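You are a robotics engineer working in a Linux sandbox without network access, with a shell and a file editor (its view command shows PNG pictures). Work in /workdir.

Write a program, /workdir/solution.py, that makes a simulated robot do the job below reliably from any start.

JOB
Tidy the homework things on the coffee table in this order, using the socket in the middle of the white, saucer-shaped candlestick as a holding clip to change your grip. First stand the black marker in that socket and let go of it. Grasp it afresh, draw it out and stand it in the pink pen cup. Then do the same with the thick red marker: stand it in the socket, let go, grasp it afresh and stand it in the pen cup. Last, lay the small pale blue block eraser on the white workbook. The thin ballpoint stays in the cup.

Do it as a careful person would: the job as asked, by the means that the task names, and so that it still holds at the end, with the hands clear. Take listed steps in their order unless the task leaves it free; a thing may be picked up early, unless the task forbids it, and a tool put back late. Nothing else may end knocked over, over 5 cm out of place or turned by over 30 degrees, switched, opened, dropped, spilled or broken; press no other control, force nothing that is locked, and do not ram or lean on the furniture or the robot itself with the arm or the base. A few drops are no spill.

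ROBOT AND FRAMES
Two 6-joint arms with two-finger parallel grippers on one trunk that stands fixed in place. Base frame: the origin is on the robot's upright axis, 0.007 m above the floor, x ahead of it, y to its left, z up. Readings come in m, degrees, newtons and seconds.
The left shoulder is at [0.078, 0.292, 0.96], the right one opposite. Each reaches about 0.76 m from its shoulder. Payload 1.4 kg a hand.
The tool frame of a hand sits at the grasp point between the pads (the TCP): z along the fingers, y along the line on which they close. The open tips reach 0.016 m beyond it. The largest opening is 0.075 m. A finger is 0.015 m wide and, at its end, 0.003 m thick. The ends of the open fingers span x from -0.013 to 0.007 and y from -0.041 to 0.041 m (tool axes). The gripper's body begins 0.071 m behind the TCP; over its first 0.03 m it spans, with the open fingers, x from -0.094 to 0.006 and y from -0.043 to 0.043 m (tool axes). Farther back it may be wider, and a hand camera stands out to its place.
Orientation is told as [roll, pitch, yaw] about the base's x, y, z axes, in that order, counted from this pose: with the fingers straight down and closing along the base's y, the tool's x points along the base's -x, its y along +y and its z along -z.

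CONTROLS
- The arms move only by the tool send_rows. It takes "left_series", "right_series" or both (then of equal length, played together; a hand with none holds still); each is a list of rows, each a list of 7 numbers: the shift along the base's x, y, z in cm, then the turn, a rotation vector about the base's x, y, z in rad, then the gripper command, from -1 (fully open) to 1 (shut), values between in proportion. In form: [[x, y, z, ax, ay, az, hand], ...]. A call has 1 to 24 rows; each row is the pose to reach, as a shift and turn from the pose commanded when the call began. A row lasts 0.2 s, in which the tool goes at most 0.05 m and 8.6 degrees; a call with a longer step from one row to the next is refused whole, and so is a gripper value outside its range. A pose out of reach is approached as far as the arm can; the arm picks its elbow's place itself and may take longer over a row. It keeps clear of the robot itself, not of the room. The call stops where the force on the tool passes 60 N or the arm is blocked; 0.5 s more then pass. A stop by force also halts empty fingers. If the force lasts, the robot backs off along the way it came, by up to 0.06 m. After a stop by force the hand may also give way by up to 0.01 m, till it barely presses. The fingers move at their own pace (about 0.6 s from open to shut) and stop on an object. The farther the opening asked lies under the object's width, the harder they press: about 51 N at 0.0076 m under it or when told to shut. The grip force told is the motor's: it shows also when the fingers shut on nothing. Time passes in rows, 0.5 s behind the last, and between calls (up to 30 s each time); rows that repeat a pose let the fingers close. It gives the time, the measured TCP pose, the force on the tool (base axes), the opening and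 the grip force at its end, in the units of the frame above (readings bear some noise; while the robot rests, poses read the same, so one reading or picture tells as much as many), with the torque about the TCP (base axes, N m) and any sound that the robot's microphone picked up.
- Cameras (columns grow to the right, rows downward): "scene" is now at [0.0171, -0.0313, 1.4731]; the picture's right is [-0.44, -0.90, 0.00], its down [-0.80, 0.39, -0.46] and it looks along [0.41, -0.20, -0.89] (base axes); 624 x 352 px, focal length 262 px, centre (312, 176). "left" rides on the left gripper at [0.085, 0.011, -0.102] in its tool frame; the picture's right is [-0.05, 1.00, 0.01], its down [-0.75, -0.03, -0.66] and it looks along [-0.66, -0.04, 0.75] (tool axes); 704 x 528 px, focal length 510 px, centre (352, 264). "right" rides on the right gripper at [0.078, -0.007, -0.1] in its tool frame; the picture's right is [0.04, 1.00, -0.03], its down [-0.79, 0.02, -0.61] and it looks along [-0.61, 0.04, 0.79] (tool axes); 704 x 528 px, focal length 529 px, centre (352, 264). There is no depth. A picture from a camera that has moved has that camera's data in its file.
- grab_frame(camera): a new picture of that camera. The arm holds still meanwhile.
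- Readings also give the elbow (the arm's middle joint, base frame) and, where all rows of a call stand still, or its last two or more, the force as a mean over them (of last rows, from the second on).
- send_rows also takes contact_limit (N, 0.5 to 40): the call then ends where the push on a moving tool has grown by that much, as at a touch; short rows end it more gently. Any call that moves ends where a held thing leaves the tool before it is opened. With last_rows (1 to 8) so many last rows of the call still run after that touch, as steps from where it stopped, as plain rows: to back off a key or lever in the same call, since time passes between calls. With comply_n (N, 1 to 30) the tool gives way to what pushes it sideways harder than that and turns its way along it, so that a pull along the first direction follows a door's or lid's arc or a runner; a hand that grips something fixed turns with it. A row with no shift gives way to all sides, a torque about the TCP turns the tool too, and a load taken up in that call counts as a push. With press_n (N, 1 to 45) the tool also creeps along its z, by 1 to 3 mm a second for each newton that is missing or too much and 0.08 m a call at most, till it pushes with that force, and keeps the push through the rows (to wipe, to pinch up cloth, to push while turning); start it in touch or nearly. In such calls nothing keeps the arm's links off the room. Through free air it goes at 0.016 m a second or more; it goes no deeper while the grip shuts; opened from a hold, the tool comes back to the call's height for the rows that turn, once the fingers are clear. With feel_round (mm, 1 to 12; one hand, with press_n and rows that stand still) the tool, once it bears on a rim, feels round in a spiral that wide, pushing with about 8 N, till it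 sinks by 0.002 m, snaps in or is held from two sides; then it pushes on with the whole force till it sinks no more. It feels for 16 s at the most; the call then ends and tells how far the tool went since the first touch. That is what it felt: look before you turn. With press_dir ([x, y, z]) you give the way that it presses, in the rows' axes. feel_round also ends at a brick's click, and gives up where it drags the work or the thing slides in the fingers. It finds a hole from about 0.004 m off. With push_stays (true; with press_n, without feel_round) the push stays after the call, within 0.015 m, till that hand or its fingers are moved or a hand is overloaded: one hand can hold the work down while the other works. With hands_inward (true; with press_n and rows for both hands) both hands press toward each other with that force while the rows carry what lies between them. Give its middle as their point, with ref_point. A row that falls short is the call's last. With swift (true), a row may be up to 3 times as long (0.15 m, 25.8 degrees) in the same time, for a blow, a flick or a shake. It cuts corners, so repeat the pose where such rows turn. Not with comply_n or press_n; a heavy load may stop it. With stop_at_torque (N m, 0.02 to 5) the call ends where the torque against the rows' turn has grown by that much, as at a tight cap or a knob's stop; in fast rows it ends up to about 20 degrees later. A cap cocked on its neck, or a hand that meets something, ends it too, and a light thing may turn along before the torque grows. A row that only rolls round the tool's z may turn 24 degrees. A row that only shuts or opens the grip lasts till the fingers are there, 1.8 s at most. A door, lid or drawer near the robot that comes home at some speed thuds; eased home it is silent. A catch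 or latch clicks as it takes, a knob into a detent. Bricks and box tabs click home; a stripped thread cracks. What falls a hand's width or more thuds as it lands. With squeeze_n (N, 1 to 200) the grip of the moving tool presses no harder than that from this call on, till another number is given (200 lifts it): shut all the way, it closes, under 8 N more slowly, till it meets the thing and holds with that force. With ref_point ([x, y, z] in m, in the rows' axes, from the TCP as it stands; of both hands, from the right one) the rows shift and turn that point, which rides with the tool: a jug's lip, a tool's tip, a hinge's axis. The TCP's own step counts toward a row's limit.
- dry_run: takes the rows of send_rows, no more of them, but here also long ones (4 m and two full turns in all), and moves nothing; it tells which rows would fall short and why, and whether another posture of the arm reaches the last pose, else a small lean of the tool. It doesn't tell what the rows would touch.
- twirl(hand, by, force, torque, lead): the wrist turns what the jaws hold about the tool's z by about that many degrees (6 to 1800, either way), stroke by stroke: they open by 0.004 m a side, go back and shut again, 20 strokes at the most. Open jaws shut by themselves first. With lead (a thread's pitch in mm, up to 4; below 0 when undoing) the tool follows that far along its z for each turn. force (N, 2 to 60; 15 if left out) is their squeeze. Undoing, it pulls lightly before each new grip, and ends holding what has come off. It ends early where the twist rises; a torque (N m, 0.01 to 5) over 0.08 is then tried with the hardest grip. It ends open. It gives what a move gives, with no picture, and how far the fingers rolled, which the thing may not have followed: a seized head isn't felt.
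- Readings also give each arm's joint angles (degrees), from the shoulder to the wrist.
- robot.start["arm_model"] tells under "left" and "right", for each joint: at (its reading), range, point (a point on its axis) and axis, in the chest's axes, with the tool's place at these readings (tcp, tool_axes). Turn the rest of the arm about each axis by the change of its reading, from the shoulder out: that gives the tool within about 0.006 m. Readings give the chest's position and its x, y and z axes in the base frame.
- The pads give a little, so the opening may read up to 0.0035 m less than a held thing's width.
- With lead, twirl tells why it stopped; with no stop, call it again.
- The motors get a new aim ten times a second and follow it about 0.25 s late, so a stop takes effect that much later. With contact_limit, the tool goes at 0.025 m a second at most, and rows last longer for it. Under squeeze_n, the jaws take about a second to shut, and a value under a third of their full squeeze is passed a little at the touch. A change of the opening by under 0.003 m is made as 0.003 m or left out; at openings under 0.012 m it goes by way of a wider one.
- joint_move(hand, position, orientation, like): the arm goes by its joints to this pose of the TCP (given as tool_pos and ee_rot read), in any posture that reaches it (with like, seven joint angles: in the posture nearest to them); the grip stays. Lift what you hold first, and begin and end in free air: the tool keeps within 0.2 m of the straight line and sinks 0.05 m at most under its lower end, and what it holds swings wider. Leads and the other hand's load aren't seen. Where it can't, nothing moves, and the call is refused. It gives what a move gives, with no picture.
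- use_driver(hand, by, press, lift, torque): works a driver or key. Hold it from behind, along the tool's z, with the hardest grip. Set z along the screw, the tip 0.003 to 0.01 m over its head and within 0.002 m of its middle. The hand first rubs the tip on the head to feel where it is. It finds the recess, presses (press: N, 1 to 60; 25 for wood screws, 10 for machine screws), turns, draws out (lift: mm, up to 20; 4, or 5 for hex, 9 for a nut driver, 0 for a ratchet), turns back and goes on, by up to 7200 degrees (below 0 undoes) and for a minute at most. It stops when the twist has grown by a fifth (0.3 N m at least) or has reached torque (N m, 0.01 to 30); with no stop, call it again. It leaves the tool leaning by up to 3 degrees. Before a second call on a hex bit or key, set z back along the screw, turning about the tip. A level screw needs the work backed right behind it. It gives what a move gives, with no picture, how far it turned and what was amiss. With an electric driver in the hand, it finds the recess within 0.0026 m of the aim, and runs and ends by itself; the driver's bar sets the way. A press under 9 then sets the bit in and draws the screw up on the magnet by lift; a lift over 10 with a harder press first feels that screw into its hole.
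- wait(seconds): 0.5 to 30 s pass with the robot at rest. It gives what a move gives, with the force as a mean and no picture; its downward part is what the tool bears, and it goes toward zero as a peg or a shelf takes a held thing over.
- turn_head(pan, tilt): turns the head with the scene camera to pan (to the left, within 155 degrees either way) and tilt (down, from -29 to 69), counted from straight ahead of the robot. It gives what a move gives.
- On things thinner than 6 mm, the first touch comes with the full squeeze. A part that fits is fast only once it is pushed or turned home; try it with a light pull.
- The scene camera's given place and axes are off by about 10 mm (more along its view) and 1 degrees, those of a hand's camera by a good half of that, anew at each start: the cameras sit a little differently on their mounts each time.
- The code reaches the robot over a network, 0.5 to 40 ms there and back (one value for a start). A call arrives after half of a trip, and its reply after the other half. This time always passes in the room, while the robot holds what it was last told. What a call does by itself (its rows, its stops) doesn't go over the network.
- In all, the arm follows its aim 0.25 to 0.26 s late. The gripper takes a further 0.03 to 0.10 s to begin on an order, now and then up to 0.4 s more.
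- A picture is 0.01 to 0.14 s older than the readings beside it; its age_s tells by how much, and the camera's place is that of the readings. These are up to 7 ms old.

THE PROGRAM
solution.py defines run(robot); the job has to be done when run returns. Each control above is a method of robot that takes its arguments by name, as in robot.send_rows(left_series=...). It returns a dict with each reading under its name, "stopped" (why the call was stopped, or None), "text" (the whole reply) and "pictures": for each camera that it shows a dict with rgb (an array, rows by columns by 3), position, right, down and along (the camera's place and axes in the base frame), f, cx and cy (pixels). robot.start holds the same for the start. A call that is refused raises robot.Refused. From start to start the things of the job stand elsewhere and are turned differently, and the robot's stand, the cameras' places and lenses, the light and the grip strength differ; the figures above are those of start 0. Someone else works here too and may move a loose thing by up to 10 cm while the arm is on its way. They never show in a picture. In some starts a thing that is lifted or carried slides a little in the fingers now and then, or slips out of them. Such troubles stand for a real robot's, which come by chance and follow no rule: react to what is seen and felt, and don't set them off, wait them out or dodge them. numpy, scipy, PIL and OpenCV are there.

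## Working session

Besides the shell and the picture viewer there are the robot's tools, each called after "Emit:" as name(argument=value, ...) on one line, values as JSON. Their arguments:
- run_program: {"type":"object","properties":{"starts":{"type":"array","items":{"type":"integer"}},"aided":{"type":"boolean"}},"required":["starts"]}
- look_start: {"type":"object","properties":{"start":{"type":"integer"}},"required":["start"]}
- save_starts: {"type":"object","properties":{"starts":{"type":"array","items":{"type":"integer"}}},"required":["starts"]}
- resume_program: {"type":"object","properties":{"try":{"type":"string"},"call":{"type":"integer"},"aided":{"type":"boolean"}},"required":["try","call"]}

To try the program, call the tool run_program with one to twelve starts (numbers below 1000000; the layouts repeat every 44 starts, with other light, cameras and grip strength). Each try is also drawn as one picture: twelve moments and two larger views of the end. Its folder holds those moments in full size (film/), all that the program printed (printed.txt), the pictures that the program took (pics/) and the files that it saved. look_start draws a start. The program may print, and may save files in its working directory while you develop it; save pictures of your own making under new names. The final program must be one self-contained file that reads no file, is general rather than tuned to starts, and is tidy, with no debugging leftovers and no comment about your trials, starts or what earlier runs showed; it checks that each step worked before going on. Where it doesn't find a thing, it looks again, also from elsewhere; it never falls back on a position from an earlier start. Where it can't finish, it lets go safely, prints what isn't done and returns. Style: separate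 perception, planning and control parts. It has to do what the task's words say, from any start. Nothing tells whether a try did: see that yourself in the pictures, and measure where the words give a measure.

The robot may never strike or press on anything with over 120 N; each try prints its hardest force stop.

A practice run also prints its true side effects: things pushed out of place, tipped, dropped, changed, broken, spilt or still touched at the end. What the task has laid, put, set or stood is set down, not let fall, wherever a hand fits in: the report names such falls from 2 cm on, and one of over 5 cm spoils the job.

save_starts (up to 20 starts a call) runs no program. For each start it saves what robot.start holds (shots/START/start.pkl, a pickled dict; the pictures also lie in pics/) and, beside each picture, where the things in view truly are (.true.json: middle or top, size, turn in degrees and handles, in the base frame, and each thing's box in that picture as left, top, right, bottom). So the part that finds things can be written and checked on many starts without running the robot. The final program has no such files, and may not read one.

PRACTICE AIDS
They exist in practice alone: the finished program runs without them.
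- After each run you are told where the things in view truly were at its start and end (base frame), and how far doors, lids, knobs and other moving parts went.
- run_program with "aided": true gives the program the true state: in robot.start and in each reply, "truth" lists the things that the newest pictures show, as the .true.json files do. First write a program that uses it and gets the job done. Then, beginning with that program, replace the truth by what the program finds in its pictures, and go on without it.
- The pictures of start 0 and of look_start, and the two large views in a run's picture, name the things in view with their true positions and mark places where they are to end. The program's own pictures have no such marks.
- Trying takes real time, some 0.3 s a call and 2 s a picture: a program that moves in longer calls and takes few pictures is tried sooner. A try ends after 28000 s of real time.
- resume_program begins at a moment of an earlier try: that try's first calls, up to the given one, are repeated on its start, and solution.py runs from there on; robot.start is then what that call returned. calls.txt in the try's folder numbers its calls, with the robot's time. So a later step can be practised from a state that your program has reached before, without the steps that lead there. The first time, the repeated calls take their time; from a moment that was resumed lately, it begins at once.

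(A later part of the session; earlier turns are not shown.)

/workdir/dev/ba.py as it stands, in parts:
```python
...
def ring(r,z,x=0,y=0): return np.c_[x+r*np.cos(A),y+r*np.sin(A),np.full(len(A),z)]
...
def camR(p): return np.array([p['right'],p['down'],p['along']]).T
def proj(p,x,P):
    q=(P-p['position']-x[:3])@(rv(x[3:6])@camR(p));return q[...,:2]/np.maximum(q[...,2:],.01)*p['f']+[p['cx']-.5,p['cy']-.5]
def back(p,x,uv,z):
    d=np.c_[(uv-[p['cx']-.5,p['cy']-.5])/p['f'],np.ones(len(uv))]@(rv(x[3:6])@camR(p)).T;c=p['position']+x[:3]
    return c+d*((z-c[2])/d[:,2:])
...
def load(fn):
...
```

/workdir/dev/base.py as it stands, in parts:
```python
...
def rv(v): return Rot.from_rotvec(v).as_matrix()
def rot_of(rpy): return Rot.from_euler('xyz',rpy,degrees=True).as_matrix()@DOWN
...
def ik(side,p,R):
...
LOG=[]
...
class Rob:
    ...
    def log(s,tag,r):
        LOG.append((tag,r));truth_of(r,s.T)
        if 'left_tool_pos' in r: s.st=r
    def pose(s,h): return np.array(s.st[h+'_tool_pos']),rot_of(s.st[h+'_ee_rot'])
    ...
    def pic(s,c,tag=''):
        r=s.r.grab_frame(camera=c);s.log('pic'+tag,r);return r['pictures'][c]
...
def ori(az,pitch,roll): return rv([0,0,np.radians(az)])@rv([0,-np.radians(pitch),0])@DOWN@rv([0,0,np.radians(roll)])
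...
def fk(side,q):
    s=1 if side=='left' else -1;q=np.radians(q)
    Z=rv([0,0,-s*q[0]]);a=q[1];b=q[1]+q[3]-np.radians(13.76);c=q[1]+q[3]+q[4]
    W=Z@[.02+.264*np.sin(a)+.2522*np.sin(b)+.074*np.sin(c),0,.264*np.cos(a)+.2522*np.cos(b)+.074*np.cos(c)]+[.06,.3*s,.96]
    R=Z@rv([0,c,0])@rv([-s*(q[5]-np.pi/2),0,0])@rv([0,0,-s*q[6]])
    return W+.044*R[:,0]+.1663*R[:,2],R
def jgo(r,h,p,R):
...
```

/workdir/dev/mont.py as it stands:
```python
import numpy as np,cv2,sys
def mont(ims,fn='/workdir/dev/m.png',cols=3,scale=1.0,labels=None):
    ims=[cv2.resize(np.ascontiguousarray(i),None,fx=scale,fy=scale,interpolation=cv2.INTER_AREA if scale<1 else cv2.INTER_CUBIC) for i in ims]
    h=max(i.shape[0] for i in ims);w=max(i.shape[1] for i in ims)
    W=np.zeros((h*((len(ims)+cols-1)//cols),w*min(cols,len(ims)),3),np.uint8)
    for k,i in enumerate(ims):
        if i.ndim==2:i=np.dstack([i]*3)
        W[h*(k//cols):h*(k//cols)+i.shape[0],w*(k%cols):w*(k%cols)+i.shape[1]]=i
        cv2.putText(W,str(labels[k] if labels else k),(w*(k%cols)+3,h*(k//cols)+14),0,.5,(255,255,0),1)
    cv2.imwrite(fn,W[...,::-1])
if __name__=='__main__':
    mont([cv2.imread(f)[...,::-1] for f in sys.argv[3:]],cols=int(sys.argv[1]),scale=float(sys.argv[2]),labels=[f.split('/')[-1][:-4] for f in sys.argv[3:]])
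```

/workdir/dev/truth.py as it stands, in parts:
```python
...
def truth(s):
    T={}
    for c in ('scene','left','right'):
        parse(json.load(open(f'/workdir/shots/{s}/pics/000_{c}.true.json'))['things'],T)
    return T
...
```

Emit:
run_program(starts=[2,16,23], aided=true)

```text
start 2: the program ran to its end; ended at 141 s after 87 calls; force stops 0; side effects: none; picture: runs/006_start2/film.png
truly, at the start (base frame, m): marker middle [0.399, -0.133, 0.461], turned -92.0 degrees; white candlestick top [0.563, 0.141, 0.459], turned -2.0 degrees; marker middle [0.396, -0.063, 0.461], turned -92.0 degrees; eraser middle [0.424, 0.029, 0.467], turned 142.0 degrees; workbook middle [0.615, -0.333, 0.46], turned 170.0 degrees; enamel candlestick middle [0.576, 0.14, 0.471], turned -2.0 degrees; ballpoint pen middle [0.601, -0.042, 0.54], turned -75.0 degrees; pen cup middle [0.582, -0.048, 0.516], turned -74.0 degrees; coffee table middle [0.567, 0.001, 0.231], turned -93.0 degrees
truly, at the end (base frame, m): marker middle [0.399, -0.133, 0.461], turned -92.0 degrees; white candlestick top [0.563, 0.141, 0.459], turned -2.0 degrees; marker middle [0.396, -0.063, 0.461], turned -92.0 degrees; eraser middle [0.424, 0.029, 0.467], turned 142.0 degrees; workbook middle [0.615, -0.333, 0.46], turned 170.0 degrees; ballpoint pen middle [0.601, -0.042, 0.54], turned -75.0 degrees; pen cup middle [0.582, -0.048, 0.516], turned -74.0 degrees; enamel candlestick middle [0.576, 0.14, 0.471], turned -2.0 degrees; coffee table middle [0.567, 0.001, 0.231], turned -93.0 degrees
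left 1 [ 1.2  0.7  5.8  0.4 -1.3 -0.3] [0.2, 0.2, 1.0]
left 2 [ -3.5  -2.1 -10.    0.3   0.1   0.4] [6.3, -4.3, -2.1]
left 3 [ 5.2  0.5  8.9  0.8  0.  -0.9] [-2.1, 0.6, 3.1]
left 4 [-3.2  0.4 -1.  -0.1 -0.5  1.5] [-7.2, 4.3, -0.8]
left 5 [-2.1  0.5 -6.   0.3  0.4 -1.1] [2.1, -0.2, -1.3]
left 6 [ 17.2  25.4  -0.8 -14.1   2.2  11.2] [1.5, 3.3, 3.9]
left 7 [ -7.6   0.2 -10.3   1.    0.5  -2.1] [0.5, -0.3, -2.8]
left 8 [ 2.  -4.6  4.6 -0.6 -0.5 -0. ] [6.6, -1.5, -2.2]
left 9 [0.4 2.6 6.1 0.2 0.1 0.2] [-6.0, 9.1, 0.5]
left 10 [-1.3  1.  -7.8  1.1  0.3  0.4] [4.9, -3.5, -2.7]
left 11 [ 1.8 -1.2  6.   0.6 -1.1  0. ] [-8.0, -4.5, 4.1]
left 12 [ -6.5   3.8 -12.    1.    1.4   1.2] [-5.6, 2.1, 0.0]
left 13 [ 4.9 -3.1  7.6  1.2  1.  -1.8] [-6.6, 2.9, -0.9]
left 14 [-1.6 -2.9 -2.1  0.1  1.2  0.9] [6.7, -2.6, -0.5]
left 15 [ 6.2  3.9  8.7  0.7 -0.2 -0.5] [3.3, -0.5, 0.4]
left 16 [-4.  -3.5 -9.2 -0.2  0.8 -0.8] [2.7, -0.5, -3.6]
left 17 [ 1.9 -1.2  9.7 -0.4  0.5 -0. ] [-10.8, -1.7, 3.7]
left 18 [ -3.2   6.6 -12.4   0.1   0.8   0.3] [7.9, 0.0, -3.0]
left 19 [ 0.4 -2.6  2.1 -0.4  0.8  0.5] [3.1, -2.7, -1.0]
left 20 [-0.  -0.1  1.1  1.1  0.1 -0.9] [2.9, -1.7, -3.3]
left 21 [ 2.1  0.4  6.   0.2 -0.4  1.3] [-6.0, -0.8, 3.2]
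left 22 [ -1.2   0.6 -10.6   0.8   0.9   0.3] [4.4, -3.0, -1.4]
left 23 [-1.3 -2.   4.3  1.5  0.5 -0.5] [-0.6, -0.3, -0.4]
left 24 [ 5.7 -0.6 11.7 -1.1 -1.5  0. ] [-3.2, 3.3, 2.7]
left 25 [-3.9 -0.2 -1.6 -0.7  0.9  0.3] [-6.3, 10.9, 2.0]
left 26 [ -2.3  -1.  -10.4  -0.4   0.6  -0.1] [4.6, -5.5, -4.8]
right 1 [ 0.3  0.8  8.3  0.4 -0.3 -0.1] [-3.0, -4.8, 2.0]
right 2 [ 0.5 -3.1 -0.7 -0.  -0.2 -0.3] [-4.2, -6.0, 0.5]
right 3 [-1.   2.8 -8.6 -0.5 -0.   0.5] [4.9, 6.2, -1.4]
right 4 [-0.8 -1.8 -1.7 -0.5  1.  -0.6] [2.7, 7.5, -3.2]
right 5 [ 4.5  2.7 11.5  1.  -1.2  0.2] [1.0, 2.0, -0.2]
right 6 [ 67.6  11.6 -10.6  -5.7   8.9   4.6] [1.2, 0.0, 0.3]
right 7 [-2.9 -4.6 -6.4 -0.8  0.5  0.4] [2.5, 3.6, -3.1]
right 8 [ 3.9  5.1  8.1  0.7 -0.1 -0.9] [-6.1, -3.5, 0.4]
right 9 [ 2.7 -0.6  0.8 -0.1 -0.2  0. ] [2.9, 2.9, 1.5]
right 10 [-3.9 -1.  -0.1  0.6 -0.3  0.5] [0.2, 0.8, 0.1]
right 11 [ 0.9 -1.5 -0.8 -0.1 -0.2 -0. ] [-11.1, -2.0, 4.8]
right 12 [-2.7 -2.2 -9.1 -0.5  1.6 -1.1] [7.4, 4.2, -4.8]
right 13 [3.7 4.9 9.2 0.8 0.7 1. ] [-1.0, -2.2, 3.3]
right 14 [-1.4 -1.5  0.2 -0.2  0.   0.9] [-8.0, -7.2, 2.0]

start 16: the program ran to its end; ended at 127 s after 85 calls; force stops 0; side effects: none; picture: runs/006_start16/film.png
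truly, at the start (base frame, m): marker middle [0.417, -0.069, 0.426], turned -90.0 degrees; white candlestick top [0.562, 0.157, 0.424], turned 0.0 degrees; marker middle [0.413, -0.093, 0.426], turned -90.0 degrees; eraser middle [0.407, 0.115, 0.431], turned 87.0 degrees; workbook middle [0.614, -0.288, 0.425], turned -171.0 degrees; ballpoint pen middle [0.563, -0.002, 0.505], turned 43.0 degrees; enamel candlestick middle [0.574, 0.157, 0.436], turned 0.0 degrees; pen cup middle [0.577, -0.016, 0.481], turned 44.0 degrees; coffee table middle [0.568, 0.017, 0.206], turned -92.0 degrees
truly, at the end (base frame, m): marker middle [0.417, -0.069, 0.426], turned -90.0 degrees; white candlestick top [0.562, 0.157, 0.424], turned 0.0 degrees; marker middle [0.413, -0.093, 0.426], turned -90.0 degrees; eraser middle [0.407, 0.115, 0.431], turned 87.0 degrees; workbook middle [0.614, -0.288, 0.425], turned -171.0 degrees; ballpoint pen middle [0.563, -0.002, 0.505], turned 43.0 degrees; pen cup middle [0.577, -0.016, 0.481], turned 44.0 degrees; enamel candlestick middle [0.574, 0.157, 0.436], turned 0.0 degrees; coffee table middle [0.568, 0.017, 0.206], turned -92.0 degrees
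left 1 [ 1.4  2.3  8.2 -0.  -1.3 -0.3] [-1.8, 1.1, 0.3]
left 2 [ 0.6 -1.7  0.3 -0.3 -0.7  0.9] [0.6, -1.0, 0.4]
left 3 [ -3.1   0.9 -10.9   0.4   0.9  -0.6] [6.5, -3.8, -3.8]
left 4 [ 46.2 -28.2 -25.3  -4.    7.2  13.2] [4.3, -1.3, -4.5]
left 5 [-2.6  0.9  6.6  0.4 -1.  -1.5] [-5.0, 1.9, 2.4]
left 6 [ 2.8  0.7  0.3 -0.2 -0.4  0.1] [-4.4, 3.3, 3.7]
left 7 [-3.3 -0.4 -8.  -0.   0.8 -0.3] [4.6, -2.0, -5.3]
left 8 [-0.2 -1.1  6.  -0.1  0.2  0.7] [-4.1, 0.9, 2.2]
left 9 [ 3.  -2.   3.7 -1.3 -0.7 -0.3] [1.1, -0.5, 1.6]
left 10 [-2.6 -0.4 -3.  -0.9 -1.   0.1] [-7.1, 4.6, 4.6]
left 11 [-2.2  7.  -9.9  0.2  1.  -0.6] [6.8, -5.7, -4.5]
left 12 [ 6.4 -8.1 11.3 -0.5 -1.1  0.9] [-1.7, 0.5, 2.5]
left 13 [ -7.6   5.5 -12.9   0.4   0.5   0.2] [0.9, 0.2, -2.4]
left 14 [ 0.2  1.9  1.9  1.2  1.9 -0.2] [1.2, -0.1, -1.7]
left 15 [ 1.5 -4.8  8.8 -0.6  0.8  1.1] [-4.1, 4.6, 1.0]
left 16 [ 4.7  2.5  4.3  1.2 -0.7 -0.1] [-5.9, 2.2, 2.5]
left 17 [-2.9 -2.8 -3.3 -1.   0.9 -0.3] [-7.2, 9.3, 1.9]
left 18 [ 3.1 -1.3  2.1  0.3 -0.9  0.3] [-6.1, 6.3, 3.6]
left 19 [-3.9  2.5 -9.4 -0.1  1.1 -1.4] [3.9, 0.0, -3.8]
left 20 [ 1.  -1.   6.9 -0.5 -0.2  0.9] [-6.1, 0.4, 1.3]
left 21 [ 1.3  3.6  0.3  0.5 -1.  -0.1] [-2.4, 1.9, 2.5]
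left 22 [-2.8 -5.2 -8.1  0.1  1.   0.1] [4.6, -2.6, -2.8]
left 23 [ 4.3  3.5  7.4  1.3 -0.1 -0.8] [2.0, 0.8, -0.9]
left 24 [-0.4 -1.   2.  -0.8  0.2  1.6] [-6.2, 2.7, 3.5]
left 25 [ -5.9  -1.4 -12.1  -0.4   0.1  -0.6] [-4.7, 2.4, 0.3]
left 26 [ 6.9 -2.3 12.9 -1.1 -0.8 -0.8] [1.3, -0.7, 0.2]
right 1 [ 2.6  4.4  7.3  0.7 -0.3 -0. ] [-9.4, -6.5, 2.2]
right 2 [ 1.6 -2.8  0.5  0.5  0.3  0.5] [-6.0, -5.9, 2.6]
right 3 [ -6.6  -3.5 -13.2  -0.9   0.4  -0.4] [-1.9, -1.8, 0.1]
right 4 [ 2.3  1.2  1.  -1.7  1.2  0.7] [5.5, 3.4, -2.6]
right 5 [ 2.4  0.3  1.8  0.3  0.3 -1.1] [3.3, 2.3, -4.5]
right 6 [-0.9  4.4  9.7  1.2  0.2  0.6] [-5.1, -6.8, 1.8]
right 7 [ 4.7 -1.5 -0.9 -0.9 -0.6  0. ] [-0.1, 0.3, 3.5]
right 8 [-6.3 -5.2 -8.6 -0.9  1.3 -0.4] [-0.8, 0.4, -1.9]
right 9 [ 29.5 -28.9  18.9  23.7   7.8 -18.8] [0.1, -5.2, 2.1]
right 10 [ -0.6  -3.5 -10.4  -1.    0.4   1.3] [0.4, 0.5, -1.6]
right 11 [ 1.3 -0.4  3.3  0.5  0.2 -0.1] [5.8, 3.1, -2.8]
right 12 [-0.1  2.7  9.3  1.5  0.1 -0.1] [0.1, 0.1, 0.4]
right 13 [ 0.7  2.7  0.6 -0.1  0.5  0.4] [-1.9, -6.0, 4.0]
right 14 [-0.4 -2.  -2.5  0.2 -0.4 -0.7] [-3.1, -10.4, 5.0]

start 23: the program ran to its end; ended at 134 s after 86 calls; force stops 0; side effects: none; picture: runs/006_start23/film.png
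truly, at the start (base frame, m): marker middle [0.308, -0.26, 0.435], turned -90.0 degrees; white candlestick top [0.453, -0.03, 0.433], turned 0.0 degrees; marker middle [0.296, -0.237, 0.435], turned -90.0 degrees; eraser middle [0.354, -0.069, 0.441], turned -26.0 degrees; workbook middle [0.431, -0.453, 0.434], turned -173.0 degrees; ballpoint pen middle [0.482, -0.208, 0.514], turned 145.0 degrees; pen cup middle [0.492, -0.192, 0.49], turned 146.0 degrees; enamel candlestick middle [0.465, -0.03, 0.445], turned 0.0 degrees; coffee table middle [0.461, -0.17, 0.211], turned -92.0 degrees
truly, at the end (base frame, m): marker middle [0.308, -0.26, 0.435], turned -90.0 degrees; white candlestick top [0.453, -0.03, 0.433], turned 0.0 degrees; marker middle [0.296, -0.237, 0.435], turned -90.0 degrees; eraser middle [0.354, -0.069, 0.441], turned -26.0 degrees; workbook middle [0.431, -0.453, 0.434], turned -173.0 degrees; enamel candlestick middle [0.465, -0.03, 0.445], turned 0.0 degrees; ballpoint pen middle [0.482, -0.208, 0.514], turned 145.0 degrees; pen cup middle [0.492, -0.192, 0.49], turned 146.0 degrees; coffee table middle [0.461, -0.17, 0.211], turned -92.0 degrees; glass middle [0.627, 0.206, 0.492], turned -90.0 degrees
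left 1 [ 1.5  1.7  5.3 -0.3  0.6  0. ] [-6.2, 3.8, 0.8]
left 2 [ 0.9 -3.2  0.9 -0.9  0.2 -0.3] [-5.3, 6.8, 2.5]
left 3 [-1.6  3.8 -7.7  1.3  0.4 -0.1] [4.7, -3.8, -4.5]
left 4 [ 1.4 -1.8  3.4  1.1 -1.1 -0.4] [-0.3, -0.3, 1.6]
left 5 [-5.9  5.1 -6.6  1.3  0.8  1.2] [0.1, 0.8, -0.8]
left 6 [ 6.9 -5.  10.2  0.3 -1.8 -0.3] [-11.3, 4.5, 4.3]
left 7 [-4.1 -1.7 -7.3  0.4  1.1  0.5] [5.7, -2.1, -3.6]
left 8 [ 1.6  3.1  1.5 -0.1 -0.5 -0.5] [2.7, -3.7, -3.4]
left 9 [ 1.8 -1.9  4.9  0.1 -0.5 -0.4] [-0.3, -0.2, 1.6]
left 10 [-0.8 -0.1 -0.3  0.3 -0.2  0.1] [-10.5, 1.4, 5.0]
left 11 [-1.9  3.2 -8.   1.   0.1  1.2] [-1.5, 2.7, -0.2]
left 12 [ 4.  -2.9  9.7 -0.5 -1.1  0. ] [-9.0, 6.9, 3.0]
left 13 [-0.  -1.2  1.  -1.  -0.  -0.2] [4.2, -5.4, -1.5]
left 14 [-3.8  3.  -9.8  0.3  0.6 -0.4] [-1.4, 1.0, -0.2]
left 15 [ 1.2 -4.3  8.5 -0.4 -0.8  0. ] [2.0, -1.1, -0.6]
left 16 [-2.3  3.1 -7.4 -0.1  0.6  0.4] [4.0, -2.6, -3.8]
left 17 [ 0.   1.8 -0.5 -0.3  0.   0.3] [2.2, -1.1, -1.7]
left 18 [ 4.3 -3.2  7.2  0.7 -0.8 -1.4] [0.1, 0.2, 0.7]
left 19 [-2.6  0.9 -5.  -0.6  2.1  0.5] [1.2, 0.3, -3.2]
left 20 [-0.  -0.9  4.8 -1.4  0.2 -0.3] [-2.0, 5.4, -0.1]
left 21 [ 0.3  2.4  1.5  0.9 -0.6 -0.5] [-9.1, 5.2, 3.6]
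left 22 [ 1.5 -0.6  0.4 -0.6  0.6  0.2] [-8.8, 7.7, 3.5]
left 23 [-1.8 -1.5 -7.3  0.3  0.2  0.2] [1.5, -2.4, -3.6]
left 24 [ 1.9  0.3  4.7  0.4 -0.3 -1.2] [2.0, -1.4, -1.1]
left 25 [-3.6  4.1 -8.8  1.1  1.   1.2] [3.9, -4.3, -3.1]
left 26 [ 5.5 -5.7 11.3  1.1 -0.3 -0.7] [-1.5, -0.1, 3.0]
right 1 [ 3.6 -2.8  5.7  0.7 -1.5 -0.2] [-1.9, -0.8, -0.4]
right 2 [-4.3 -0.  -7.3 -0.7  0.2 -0.7] [4.3, 2.0, -5.3]
right 3 [ 1.1  1.9  2.5 -1.1 -0.7  0.3] [4.1, 1.2, -4.3]
right 4 [ 3.1  0.9  5.5 -0.3 -0.6 -0.3] [-0.5, -2.5, -0.2]
right 5 [-4.  -2.6 -8.  -0.1  0.2 -0.4] [0.9, 1.8, -2.2]
right 6 [-58.3 -69.9 -31.2 -16.9   3.4  87.5] [-1.0, -1.7, 0.0]
right 7 [-5.2 -0.6 -5.  -1.1  1.4 -0.5] [5.4, 1.8, -4.3]
right 8 [ 3.   0.3  1.3 -0.2 -0.5  0.6] [3.8, 0.3, -2.7]
right 9 [ 3.4  0.7  5.2 -1.3 -0.2  0.8] [-3.9, -0.1, 3.3]
right 10 [-4.5 -0.7 -9.6 -0.9  1.1 -1.5] [3.4, -0.1, -3.7]
right 11 [ 6.8 -0.5 11.9 -0.3  0.3  1. ] [-6.9, -3.5, 4.3]
right 12 [-4.7  0.8 -9.3 -0.7  0.9 -0. ] [5.2, 1.4, -5.4]
right 13 [ 2.8  0.8  8.   0.2  0.5 -0.6] [-5.6, -3.7, 2.3]
right 14 [-0.7  0.3 -0.6  0.   0.3  0.4] [-4.9, -12.0, 6.0]
```

```bash
cd /workdir/dev; cat > short.py <<'E'
import pickle,sys
from base import *
for f in sys.argv[1:]:
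    for t,r in pickle.load(open(f,'rb')):
        ex=[l for l in r['text'].split('\n') if not l.startswith(('t:','left_','right_','chest','head','taken','left joints','right joints'))]
        if ex:
            h='left' if 'left joints allow' in r['text'] else 'right'
            print(f[-20:],ex,r['stopped'],r[h+'_tool_pos'],r[h+'_joint angles'],rot_of(r[h+'_ee_rot'])[:,[0,2]].T.round(1).tolist())
E
python3 short.py ../runs/006_*/log.pkl
cat > ba2.py <<'E'
from ba import *
SP0=np.array([[407,108.7],[583.7,159.5],[604.5,219.6],[456.3,274.7],[450.4,.2],[532.1,394.3],[369.7,79.2],[593.9,305.5],[558.5,20.9],[400.4,-108.5],[312.4,240]])/1000
def tablepts(T):
    t=T['coffee table'];L=(SP0-[.496,.056])@rv([0,0,np.radians(-91)])[:2,:2]/.897*t['size'][0]
    return np.c_[L@rv([0,0,np.radians(t['yaw'])])[:2,:2].T+t['centre'][:2],np.full(len(L),t['foot_top_z'][1])]
def saucer_edges(v,C):
    p=v['p'];g=cv2.GaussianBlur(p['rgb'].astype(np.float32).min(2),(0,0),.7);u=proj(p,v['x'],ring(.056,C[2]+.008,C[0],C[1]));c=u.mean(0);o=[]
    s=np.arange(-9,9.01,.25)
    for a in u:
        n=(a-c)/np.linalg.norm(a-c);P=(a+s[:,None]*n).astype(np.float32)
        if P.min()<1 or P[:,0].max()>702 or P[:,1].max()>420: continue
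        f=cv2.remap(g,P[None,:,0],P[None,:,1],cv2.INTER_LINEAR)[0];d=f[:-6]-f[6:];k=d.argmax()
        if d[k]>35 and 0<k<len(d)-1: o.append(a+s[k+3]*n)
    return np.array(o).reshape(-1,2)
def solve(fn):
    V,T=load(fn);zt=T['coffee table']['foot_top_z'][1];LM=tablepts(T);C=np.array(T['white candlestick_top']['top']);V=[v for v in V if v['tag'] in('pic','picclose')];K=[]
    for v in V:
        u=proj(v['p'],np.zeros(6),LM);best=[]
        if not len(v['S']): continue
        for s in v['S']:
            for a in u:
                if np.linalg.norm(s-a)<60:
                    D=np.linalg.norm((u+s-a)[:,None]-v['S'],axis=2);m=[(D[l].argmin(),l) for l in range(len(u)) if D[l].min()<6+.06*np.linalg.norm(u[l]-a)]
                    if len(m)>len(best):best=m
        if len(best)<3: continue
        v['O']=np.array(best);v['x']=least_squares(lambda x:np.r_[(proj(v['p'],x,LM[v['O'][:,1]])-v['S'][v['O'][:,0]]).ravel()/2,x[:3]/.01,x[3:]/.05],np.zeros(6),loss='soft_l1',x_scale=.01).x
        v['E']=saucer_edges(v,C);K.append(v)
    return K,LM,C,zt
def campose(v,th,e=np.zeros(6)):
    c=v['c'];st=v['st'];p0=np.array(st[c+'_tool_pos']);R0=rot_of(st[c+'_ee_rot']);q=ik(c,p0,R0)[0]
    co=R0.T@(v['p']['position']-p0)+th[6:9];Rc=rv(th[9:12])@R0.T@camR(v['p'])
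    dq=np.insert(th[:6]+e,2,0)
    r=np.hypot(p0[0]-.06,abs(p0[1]-(.3 if c=='left' else -.3)));dq[1]+=th[12]*(r-.4);dq[3]+=th[13]*(r-.264*np.sin(np.radians(q[1]))-.2)
    p,R=fk(c,q+np.degrees(dq));return np.r_[p+R@co-v['p']['position'],Rot.from_matrix(R@Rc@camR(v['p']).T).as_rotvec()]
if __name__=='__main__':
  for fn in sys.argv[1:]:
    V,LM,C,zt=solve(fn);n=len(V);print(fn,n)
    def res(z,sig,per=False):
        r=[z[:14]/np.r_[[.05]*6,[.006]*3,[.015]*3,.1,.1],z[14:28]/np.r_[[.05]*6,[.006]*3,[.015]*3,.1,.1],z[30:52]/.003];lm=LM+np.c_[z[30:52].reshape(-1,2),np.zeros(11)];o=[]
        for k,v in enumerate(V):
            e=z[52+6*k:58+6*k] if sig else np.zeros(6);x=campose(v,z[:14] if v['c']=='left' else z[14:28],e);v['x']=x
            a=(proj(v['p'],x,lm[v['O'][:,1]])-v['S'][v['O'][:,0]]).ravel()
            b=(np.linalg.norm(back(v['p'],x,v['E'],zt+z[29])[:,:2]-C[:2],axis=1)-z[28])*1100 if len(v['E']) else np.zeros(0)
            w=2 if sig else .4
            o.append(np.median(abs(a)));r+=[a*w,b*w*.5]+([e/sig] if sig else [])
        return o if per else np.concatenate(r)
    z=np.zeros(52);z[28:30]=.056,.013
    z=least_squares(res,z,args=(0,),loss='soft_l1',x_scale=.01,max_nfev=30).x
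    print(' px',np.array(res(z,0,True)))
    for a in(z[:14],z[14:28]): print(' dq',np.degrees(a[:6]),'mount',a[6:9]*1000,np.degrees(a[9:12]),'sag',np.degrees(a[12:14]))
    print(' saucer',z[28:30]*1000)
    pickle.dump((V,z),open('v_'+fn.split('start')[1].split('/')[0]+'.pkl','wb'))
E
time python3 ba2.py ../runs/005_start0/log.pkl ../runs/006_*/log.pkl
```

```text
/006_start16/log.pkl ["left hand out of reach, approached as far as the arm can: row 6 (row 6: the arm would meet the robot's body; short by 0.006 m and 2.0 degrees)", 'the left forearm leant on something, up to 7 N'] None [0.3281, 0.1467, 0.7102] [55.6, 48.0, 0.0, 134.3, -12.7, 129.1, -61.4] [[0.2, 0.9, 0.5], [0.6, 0.2, -0.8]]
/006_start16/log.pkl ["right hand out of reach, approached as far as the arm can: row 14 (row 14: the arm would meet the robot's body; short by 0.01 m and 7.0 degrees)"] None [0.3514, 0.0828, 0.6609] [70.5, 80.4, 0.0, 68.9, 23.3, 135.8, -64.0] [[0.4, -0.7, 0.6], [0.7, -0.2, -0.7]]
s/006_start2/log.pkl ["left hand out of reach, approached as far as the arm can: row 6 (row 6: the arm would meet the robot's body; short by 0.014 m and 9.0 degrees)"] None [0.3668, 0.0559, 0.6856] [62.8, 68.3, 0.0, 107.2, -3.1, 145.2, -83.9] [[0.4, 0.4, 0.8], [0.8, 0.3, -0.6]]
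s/006_start2/log.pkl ["right hand out of reach, approached as far as the arm can: row 3 (row 3: the arm would meet the robot's body; short by 0.011 m and 1.0 degrees)"] None [0.3526, -0.0213, 0.734] [63.3, 48.8, 0.0, 123.2, -14.3, 127.5, -90.3] [[0.6, -0.6, 0.6], [0.7, -0.0, -0.7]]
/006_start23/log.pkl ["right hand out of reach, approached as far as the arm can: row 11 (row 11: the arm would meet the robot's body; short by 0.003 m and 3.0 degrees)"] None [0.2767, -0.0709, 0.7512] [51.5, 39.8, 0.0, 108.0, 36.5, 106.9, 30.8] [[-0.9, -0.4, -0.1], [0.2, -0.2, -1.0]]
../runs/005_start0/log.pkl 32
 px [0.7 1.  1.3 0.5 0.8 3.7 1.9 1.2 0.2 2.2 1.7 0.6 0.8 2.  0.6 0.7 1.1 0.4 1.5 1.9 0.4 1.3 1.1 1.4 1.  0.2 1.7 1.4 1.3 0.6 1.5 1.1]
 dq [-0.2 -0.3  0.6 -0.4  0.2  0.1] mount [  8.8  -2.6 -14.7] [-0.4 -0.   0.1] sag [-1.   0.9]
 dq [-0.5  0.5 -1.   0.4  0.  -4.5] mount [ 5.8 -4.7 -4. ] [-0.6 -0.5 -0.1] sag [-2.2  3.3]
 saucer [59.   8.9]
../runs/006_start16/log.pkl 37
 px [0.5 0.4 1.2 0.4 0.9 1.1 1.8 0.4 1.9 1.6 1.2 1.  4.  1.  2.9 1.1 0.6 1.4 1.4 1.2 0.6 1.5 1.4 0.9 0.3 2.1 0.5 0.3 1.1 0.3 0.4 1.7 0.7 0.5 0.8 2.  1.1]
 dq [-0.6  0.7  1.1 -4.9 -2.  -1.9] mount [  0.1   0.5 -12.4] [ 0.6 -0.1  0.1] sag [1.  1.6]
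 dq [-0.4  0.7 -0.3 -1.6 -1.3  0.3] mount [ 0.2  3.4 -3.6] [-0.2  0.  -0.1] sag [-0.   1.6]
 saucer [57.2  9.1]
../runs/006_start2/log.pkl 37
 px [ 0.7  0.9  1.4  0.6  0.8  2.1  0.2  1.   2.   2.   0.9  0.7  1.5  0.6  3.9  1.1  1.8  2.   0.6  1.1  0.9  0.5  0.7  1.2  5.4  2.1  1.9  2.4  0.5  1.2  1.9  1.5  1.   3.   0.6  0.6 16.6]
 dq [ 0.5 -0.4  1.4 -3.4  1.1  1.2] mount [ 4.3 -8.3 -5.7] [0.9 0.1 0.1] sag [ 4.  -1.9]
 dq [-1.8 -0.5  0.8  1.4 -2.3 -1.9] mount [1.6 0.6 3.6] [-0.   0.2 -0.1] sag [-1.6  3.1]
 saucer [57.9 10.1]
../runs/006_start23/log.pkl 34
 px [2.1 1.  1.5 1.2 0.7 1.5 1.2 2.6 0.8 3.3 5.2 0.7 1.4 1.5 0.9 0.6 0.7 1.2 1.  0.7 0.9 0.6 0.2 1.6 1.6 1.5 1.5 1.3 1.3 2.5 1.1 0.3 1.4 1.1]
 dq [-0.1  1.1 -0.4 -2.7 -0.5  5.2] mount [  9.5  -5.2 -18.8] [-0.  -0.7 -0. ] sag [1.5 0.9]
 dq [-1.3 -2.   2.1 -0.1 -0.7 -1.1] mount [-7.2 -3.6 21.5] [-0.4 -0.3  0.1] sag [-1.7  2.4]
 saucer [57.7  9.1]
real	0m32.425s
user	0m37.317s
sys	0m0.455s
```

```bash
cd /workdir/dev; cat > ba3.py <<'E'
from ba2 import *
for s in(0,2,16,23):
    V,z0=pickle.load(open(f'v_{s}.pkl','rb'));V=[v for v in V if v['c']=='left'];n=len(V)
    import truth as tr
    T=tr.truth(s);zt=T['coffee table']['foot_top_z'][1];LM=tablepts(T);C=np.array(T['white candlestick_top']['top'])
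    def und(p,u,z):
        c=[p['cx']-.5,p['cy']-.5];d=(u-c)/p['f'];return c+d*p['f']*(1+z[16]+z[17]*(d**2).sum(1,keepdims=True))
    def vres(z,k):
        v=V[k];e=z[40+6*k:46+6*k];x=campose(v,z[:14],e);v['x']=x;lm=LM+np.c_[z[18:40].reshape(-1,2),np.zeros(11)]
        a=(proj(v['p'],x,lm[v['O'][:,1]])-und(v['p'],v['S'][v['O'][:,0]],z)).ravel()
        b=(np.linalg.norm(back(v['p'],x,und(v['p'],v['E'],z),zt+z[15])[:,:2]-C[:2],axis=1)-z[14])*1100 if len(v['E']) else np.zeros(0)
        return np.r_[a*3,b*1.5,e/.003]
    def res(z): return np.concatenate([vres(z,k) for k in range(n)]+[z[:14]/np.r_[[.05]*6,[.01]*3,[.015]*3,.1,.1],z[18:40]/.01,z[16:18]/.05])
    z=np.r_[z0[:14],z0[28:30],0,0,z0[30:52],np.zeros(6*n)]
    for it in range(8):
        r=res(z);J=np.zeros((len(r),len(z)));a=0
        for j in range(40): J[:,j]=(res(z+1e-6*np.eye(len(z))[j])-r)/1e-6
        for k in range(n):
            r0=vres(z,k)
            for j in range(40+6*k,46+6*k): J[a:a+len(r0),j]=(vres(z+1e-6*np.eye(len(z))[j],k)-r0)/1e-6
            a+=len(r0)
        w=1/np.sqrt(1+(r/2)**2);H=(J*w[:,None]).T@(J*w[:,None]);z=z-np.linalg.solve(H,J.T@(r*w*w))
    sd=np.sqrt(np.diag(np.linalg.inv(H)));res(z)
    print(s,'dq',np.degrees(z[:6]),'mount',z[6:9]*1000,sd[6:9]*1000,np.degrees(z[9:12]),'sag',np.degrees(z[12:14]),'saucer',z[14:16]*1000,'f,k %',z[16:18]*100,sd[16:18]*100,'med',np.median(abs(r)).round(2))
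    print('  e sd (0.1deg)',np.degrees(z[40:].reshape(-1,6).std(0))*10)
    pickle.dump((V,z),open(f'w_{s}.pkl','wb'))
E
python3 ba3.py; python3 mont.py 2 1.5 ../runs/006_start*/pics/00[3-9]_scene.png ../runs/005_start0/pics/005_scene.png; cat ../runs/006_start*/pics/00[3-9]_scene.json
```

```text
0 dq [-0.3 -0.4  0.5 -0.1  0.1 -0.3] mount [  5.9   0.1 -11.9] [0.7 1.9 1.2] [-0.   0.1  0. ] sag [ 1.  -0.2] saucer [58.6  9.9] f,k % [ 0.1 -0.3] [0.3 0.2] med 0.24
  e sd (0.1deg) [1.4 0.7 0.5 0.7 1.2 0.8]
2 dq [ 0.5 -1.2  3.5 -5.2  1.3  1.3] mount [ 2.7 -8.8  0.5] [1.1 1.8 1.7] [0.8 0.1 0. ] sag [-3.   6.3] saucer [56.6  9.6] f,k % [-1.3 -0.7] [0.3 0.2] med 0.32
  e sd (0.1deg) [1.5 1.2 2.5 1.1 1.3 1.5]
16 dq [-0.1 -0.8  4.2 -7.  -1.4 -1.6] mount [-0.2 -1.3 -6.5] [1.2 1.8 2.3] [ 0.3 -0.2  0.2] sag [-6.8 14.6] saucer [57.   9.7] f,k % [-0.4 -0.1] [0.3 0.2] med 0.27
  e sd (0.1deg) [1.1 2.2 2.1 1.4 1.7 1.2]
23 dq [ 0.1  0.3  1.6 -4.4 -0.2  4.6] mount [  8.2  -6.5 -23.6] [1.2 2.  2.3] [-0.3 -0.2 -0.1] sag [0.5 3. ] saucer [57.3  9.4] f,k % [-1.1 -0.6] [0.5 0.4] med 0.26
  e sd (0.1deg) [1.4 0.9 0.9 1.1 1.1 1. ]
{"position": [0.0197, 0.0001, 1.4692], "right": [0.0009, -1.0, 0.0], "down": [-0.9131, -0.0008, -0.4077], "along": [0.4077, 0.0004, -0.9131], "f": 252.6, "cx": 312.0, "cy": 176.0, "age_s": 0.08}{"position": [0.0198, -0.0, 1.4693], "right": [0.0003, -1.0, 0.0], "down": [-0.9125, -0.0003, -0.4091], "along": [0.4091, 0.0001, -0.9125], "f": 240.0, "cx": 312.0, "cy": 176.0, "age_s": 0.032}{"position": [0.0197, -0.0, 1.4693], "right": [0.0004, -1.0, 0.0], "down": [-0.9131, -0.0004, -0.4077], "along": [0.4077, 0.0002, -0.9131], "f": 281.5, "cx": 312.0, "cy": 176.0, "age_s": 0.044}
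```

View /workdir/dev/m.png

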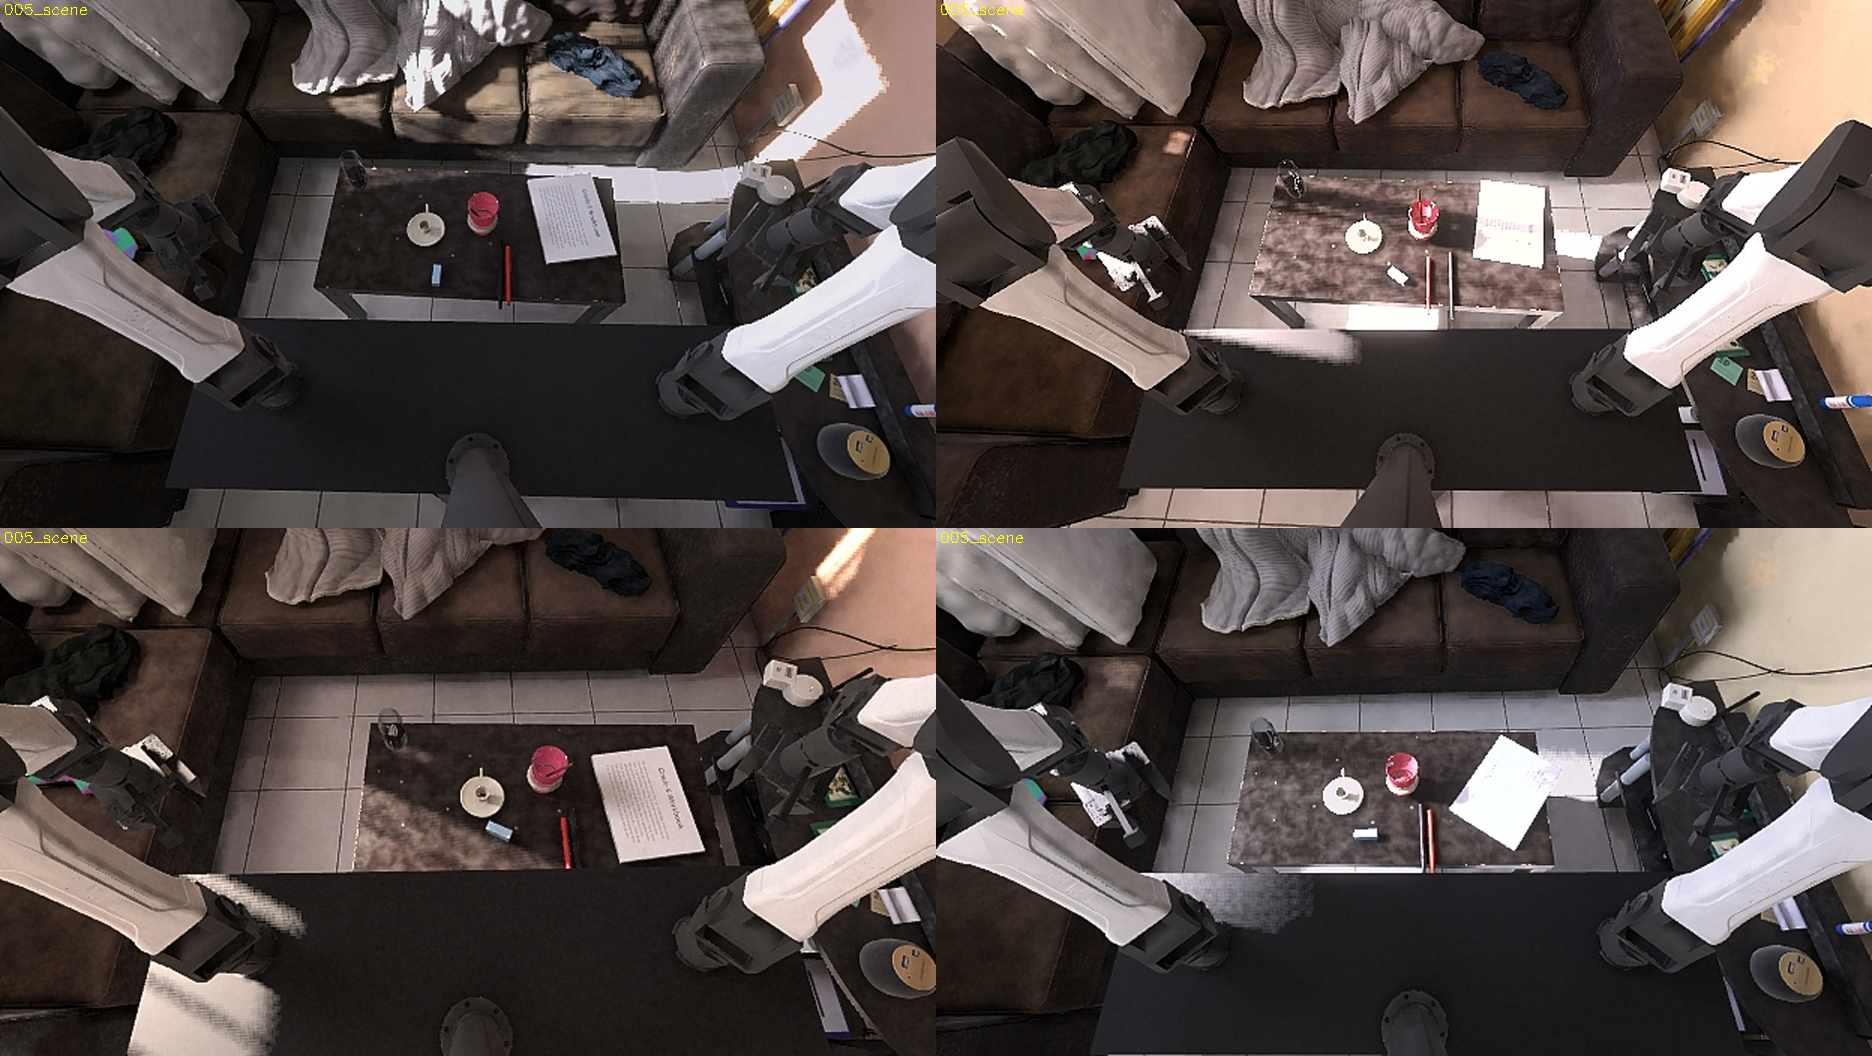

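```bash
cd /workdir/dev; cat base.py > ../solution.py; cat >> ../solution.py <<'E'
def run(robot):
    r=Rob(robot);O=[]
    jgo(r,'right',np.array([0.3,-0.5,0.78]),ori(-40,10,0))
    p0,R0=r.pose('left')
    def dry(tag,Q):
        rows=[]
        for q in Q:
            a,b=fk('left',q);rows.append([float(x) for x in[*((a-p0)*100),*Rot.from_matrix(b@R0.T).as_rotvec(),-1]])
        try: o=robot.dry_run(left_series=rows);o.pop('truth',0)
        except robot.Refused as e: o={'text':'REF'+str(e)}
        O.append((tag,Q,o))
    for q1 in(-60,-40,-20,0,10,20,30,40,45,50,55,60,65,70,80):
        dry(('q2',q1),[[q1,60,0,79,15,90,0]]+[[q1,q2,0,130-q2+14,15,90,0] for q2 in np.arange(85,118.1,1.5)])
    for q1 in(30,45,55,60,65,70,75):
        for q2 in(40,65,85,95):
            dry(('q3',q1,q2),[[q1,q2,0,f-q2+13.76,-10,90,0] for f in np.linspace(116,185,24)])
    pickle.dump(O,open('log.pkl','wb'));print(O[3][2])
E
```

```text
(no output)
```

Emit:
run_program(starts=[0], aided=true)

```text
start 0: the program ran to its end; ended at 3 s after 44 calls; force stops 0; side effects: none; picture: runs/007_start0/film.png
truly, at the start (base frame, m): marker middle [0.348, -0.032, 0.421], turned -89.0 degrees; white candlestick top [0.485, 0.196, 0.419], turned 1.0 degrees; marker middle [0.345, -0.057, 0.421], turned -89.0 degrees; eraser middle [0.364, 0.125, 0.427], turned -179.0 degrees; workbook middle [0.501, -0.282, 0.421], turned -35.0 degrees; ballpoint pen middle [0.497, 0.015, 0.5], turned 113.0 degrees; pen cup middle [0.515, 0.023, 0.476], turned 114.0 degrees; enamel candlestick middle [0.498, 0.197, 0.431], turned 1.0 degrees; coffee table middle [0.496, 0.056, 0.204], turned -91.0 degrees
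truly, at the end (base frame, m): marker middle [0.348, -0.032, 0.421], turned -89.0 degrees; white candlestick top [0.485, 0.196, 0.419], turned 1.0 degrees; marker middle [0.345, -0.057, 0.421], turned -89.0 degrees; eraser middle [0.364, 0.125, 0.427], turned -179.0 degrees; workbook middle [0.501, -0.282, 0.421], turned -35.0 degrees; ballpoint pen middle [0.497, 0.015, 0.5], turned 113.0 degrees; pen cup middle [0.515, 0.023, 0.476], turned 114.0 degrees; enamel candlestick middle [0.498, 0.197, 0.431], turned 1.0 degrees; coffee table middle [0.496, 0.056, 0.204], turned -91.0 degrees
{'stopped': None, 'text': 'every row is in reach', 'every row is in reach': '', 'pictures': {}}
```

```bash
cd /workdir/dev; python3 -c "
import pickle,re
from base import *
O=pickle.load(open('../runs/007_start0/log.pkl','rb'))
print(O[10][2]['text'][:700])
for tag,Q,o in O:
    m=re.search(r'rows? (\d+)',o['text'])
    if not m: print(tag,o['text'][:60]);continue
    q=np.array(Q[int(m.group(1))-1]);a=np.radians(q[1]);b=np.radians(q[1]+q[3]-13.76);c=np.cos(np.radians(q[0]))
    e=np.array([.06+c*(.02+.264*np.sin(a)),.96+.264*np.cos(a)]);w=e+.2522*np.array([c*np.sin(b),np.cos(b)])
    print(tag,q,'fore',round(np.degrees(b)),'elbow xz',e*1000,'j4',w*1000,'body' in o['text'])
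"
```

```text
left hand would fall short: row 19, 20, 21, 22, 23, 24 (row 19: the arm would meet the robot's body; short by 0.009 m and 0.0 degrees; no clear posture reaches the last pose from here)
('q2', -60) every row is in reach
('q2', -40) every row is in reach
('q2', -20) every row is in reach
('q2', 0) every row is in reach
('q2', 10) every row is in reach
('q2', 20) every row is in reach
('q2', 30) every row is in reach
('q2', 40) every row is in reach
('q2', 45) every row is in reach
('q2', 50) [ 50. 118.   0.  26.  15.  90.   0.] fore 130 elbow xz [222.7 836.1] j4 [346.4 673.1] True
('q2', 55) [ 55.  110.5   0.   33.5  15.   90.    0. ] fore 130 elbow xz [213.3 867.5] j4 [323.7 704.6] True
('q2', 60) [ 60. 106.   0.  38.  15.  90.   0.] fore 130 elbow xz [196.9 887.2] j4 [293.1 724.3] True
('q2', 65) [ 65.  104.5   0.   39.5  15.   90.    0. ] fore 130 elbow xz [176.5 893.9] j4 [257.8 731. ] True
('q2', 70) [ 70. 100.   0.  44.  15.  90.   0.] fore 130 elbow xz [155.8 914.2] j4 [221.6 751.2] True
('q2', 80) [80 60  0 79 15 90  0] fore 125 elbow xz [ 103.2 1092. ] j4 [138.9 946.5] True
('q3', 30, 40) [ 30.   40.    0.  143.8 -10.   90.    0. ] fore 170 elbow xz [ 224.3 1162.2] j4 [262.2 913.9] True
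('q3', 30, 65) every row is in reach
('q3', 30, 85) every row is in reach
('q3', 30, 95) every row is in reach
('q3', 45, 40) [ 45.   40.    0.  140.8 -10.   90.    0. ] fore 167 elbow xz [ 194.1 1162.2] j4 [234.3 916.5] True
('q3', 45, 65) every row is in reach
('q3', 45, 85) every row is in reach
('q3', 45, 95) every row is in reach
('q3', 55, 40) [ 55.   40.    0.  140.8 -10.   90.    0. ] fore 167 elbow xz [ 168.8 1162.2] j4 [201.3 916.5] True
('q3', 55, 65) [ 55.   65.    0.  130.8 -10.   90.    0. ] fore 182 elbow xz [ 208.7 1071.6] j4 [203.7 819.5] True
('q3', 55, 85) every row is in reach
('q3', 55, 95) every row is in reach
('q3', 60, 40) [ 60.   40.    0.  137.8 -10.   90.    0. ] fore 164 elbow xz [ 154.8 1162.2] j4 [189.6 919.8] True
('q3', 60, 65) [ 60.   65.    0.  121.8 -10.   90.    0. ] fore 173 elbow xz [ 189.6 1071.6] j4 [205.  821.3] True
('q3', 60, 85) every row is in reach
('q3', 60, 95) every row is in reach
('q3', 65, 40) [ 65.   40.    0.  125.8 -10.   90.    0. ] fore 152 elbow xz [ 140.2 1162.2] j4 [190.2 939.6] True
('q3', 65, 65) [ 65.   65.    0.  106.8 -10.   90.    0. ] fore 158 elbow xz [ 169.6 1071.6] j4 [209.5 837.7] True
('q3', 65, 85) [ 65.   85.    0.  101.8 -10.   90.    0. ] fore 173 elbow xz [179.6 983. ] j4 [192.6 732.7] True
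('q3', 65, 95) [ 65.   95.    0.   94.8 -10.   90.    0. ] fore 176 elbow xz [179.6 937. ] j4 [187.  685.4] True
('q3', 70, 40) [ 70.   40.    0.  104.8 -10.   90.    0. ] fore 131 elbow xz [ 124.9 1162.2] j4 [190.  996.8] True
('q3', 70, 65) [ 70.   65.    0.   88.8 -10.   90.    0. ] fore 140 elbow xz [ 148.7 1071.6] j4 [204.1 878.4] True
('q3', 70, 85) [ 70.   85.    0.   71.8 -10.   90.    0. ] fore 143 elbow xz [156.8 983. ] j4 [208.7 781.6] True
('q3', 70, 95) [ 70.   95.    0.   55.8 -10.   90.    0. ] fore 137 elbow xz [156.8 937. ] j4 [215.6 752.5] True
('q3', 75, 40) [ 75.   40.    0.   95.8 -10.   90.    0. ] fore 122 elbow xz [ 109.1 1162.2] j4 [ 164.5 1028.6] True
('q3', 75, 65) [ 75.   65.    0.   64.8 -10.   90.    0. ] fore 116 elbow xz [ 127.1 1071.6] j4 [185.8 961. ] True
('q3', 75, 85) [ 75.   85.    0.   44.8 -10.   90.    0. ] fore 116 elbow xz [133.2 983. ] j4 [191.9 872.5] True
('q3', 75, 95) [ 75.   95.    0.   34.8 -10.   90.    0. ] fore 116 elbow xz [133.2 937. ] j4 [191.9 826.4] True
```

```bash
cd /workdir/dev; cat base.py > ../solution.py; cat >> ../solution.py <<'E'
def run(robot):
    r=Rob(robot)
    try:
        Rr=ori(90,45,0)
        print(ik('right',np.array([0.42,-0.1,0.8]),Rr));print(jgo(r,'right',np.array([0.42,-0.1,0.8]),Rr))
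        for az,g in((0,-1),(90,-1),(90,.6),(-85,-1)):
            r.g['left']=g;jgo(r,'left',np.array([0.42,0.22,0.66]),ori(az,0,0));r.pic('right')
        jgo(r,'right',np.array([0.3,-0.5,0.78]),ori(-40,10,0))
        jgo(r,'left',*fk('left',[0,70,0,70,-30,90,0]))
        for q1 in(0,25,40,50,58):
            jgo(r,'left',*fk('left',[q1,90,0,50,-45,90,0]))
            for q2 in np.arange(98,117.1,3):
                jgo(r,'left',*fk('left',[q1,q2,0,146-q2,-50,90,0]))
                ex=[l for l in r.st['text'].split('\n') if 'lean' in l or 'reach' in l]
                print(r.st['left_joint angles'][:4],r.st['left_contact_force'],ex)
                if ex:break
            jgo(r,'left',*fk('left',[q1,90,0,50,-45,90,0]))
    finally: pickle.dump(LOG,open('log.pkl','wb'))
E
```

```text
(no output)
```

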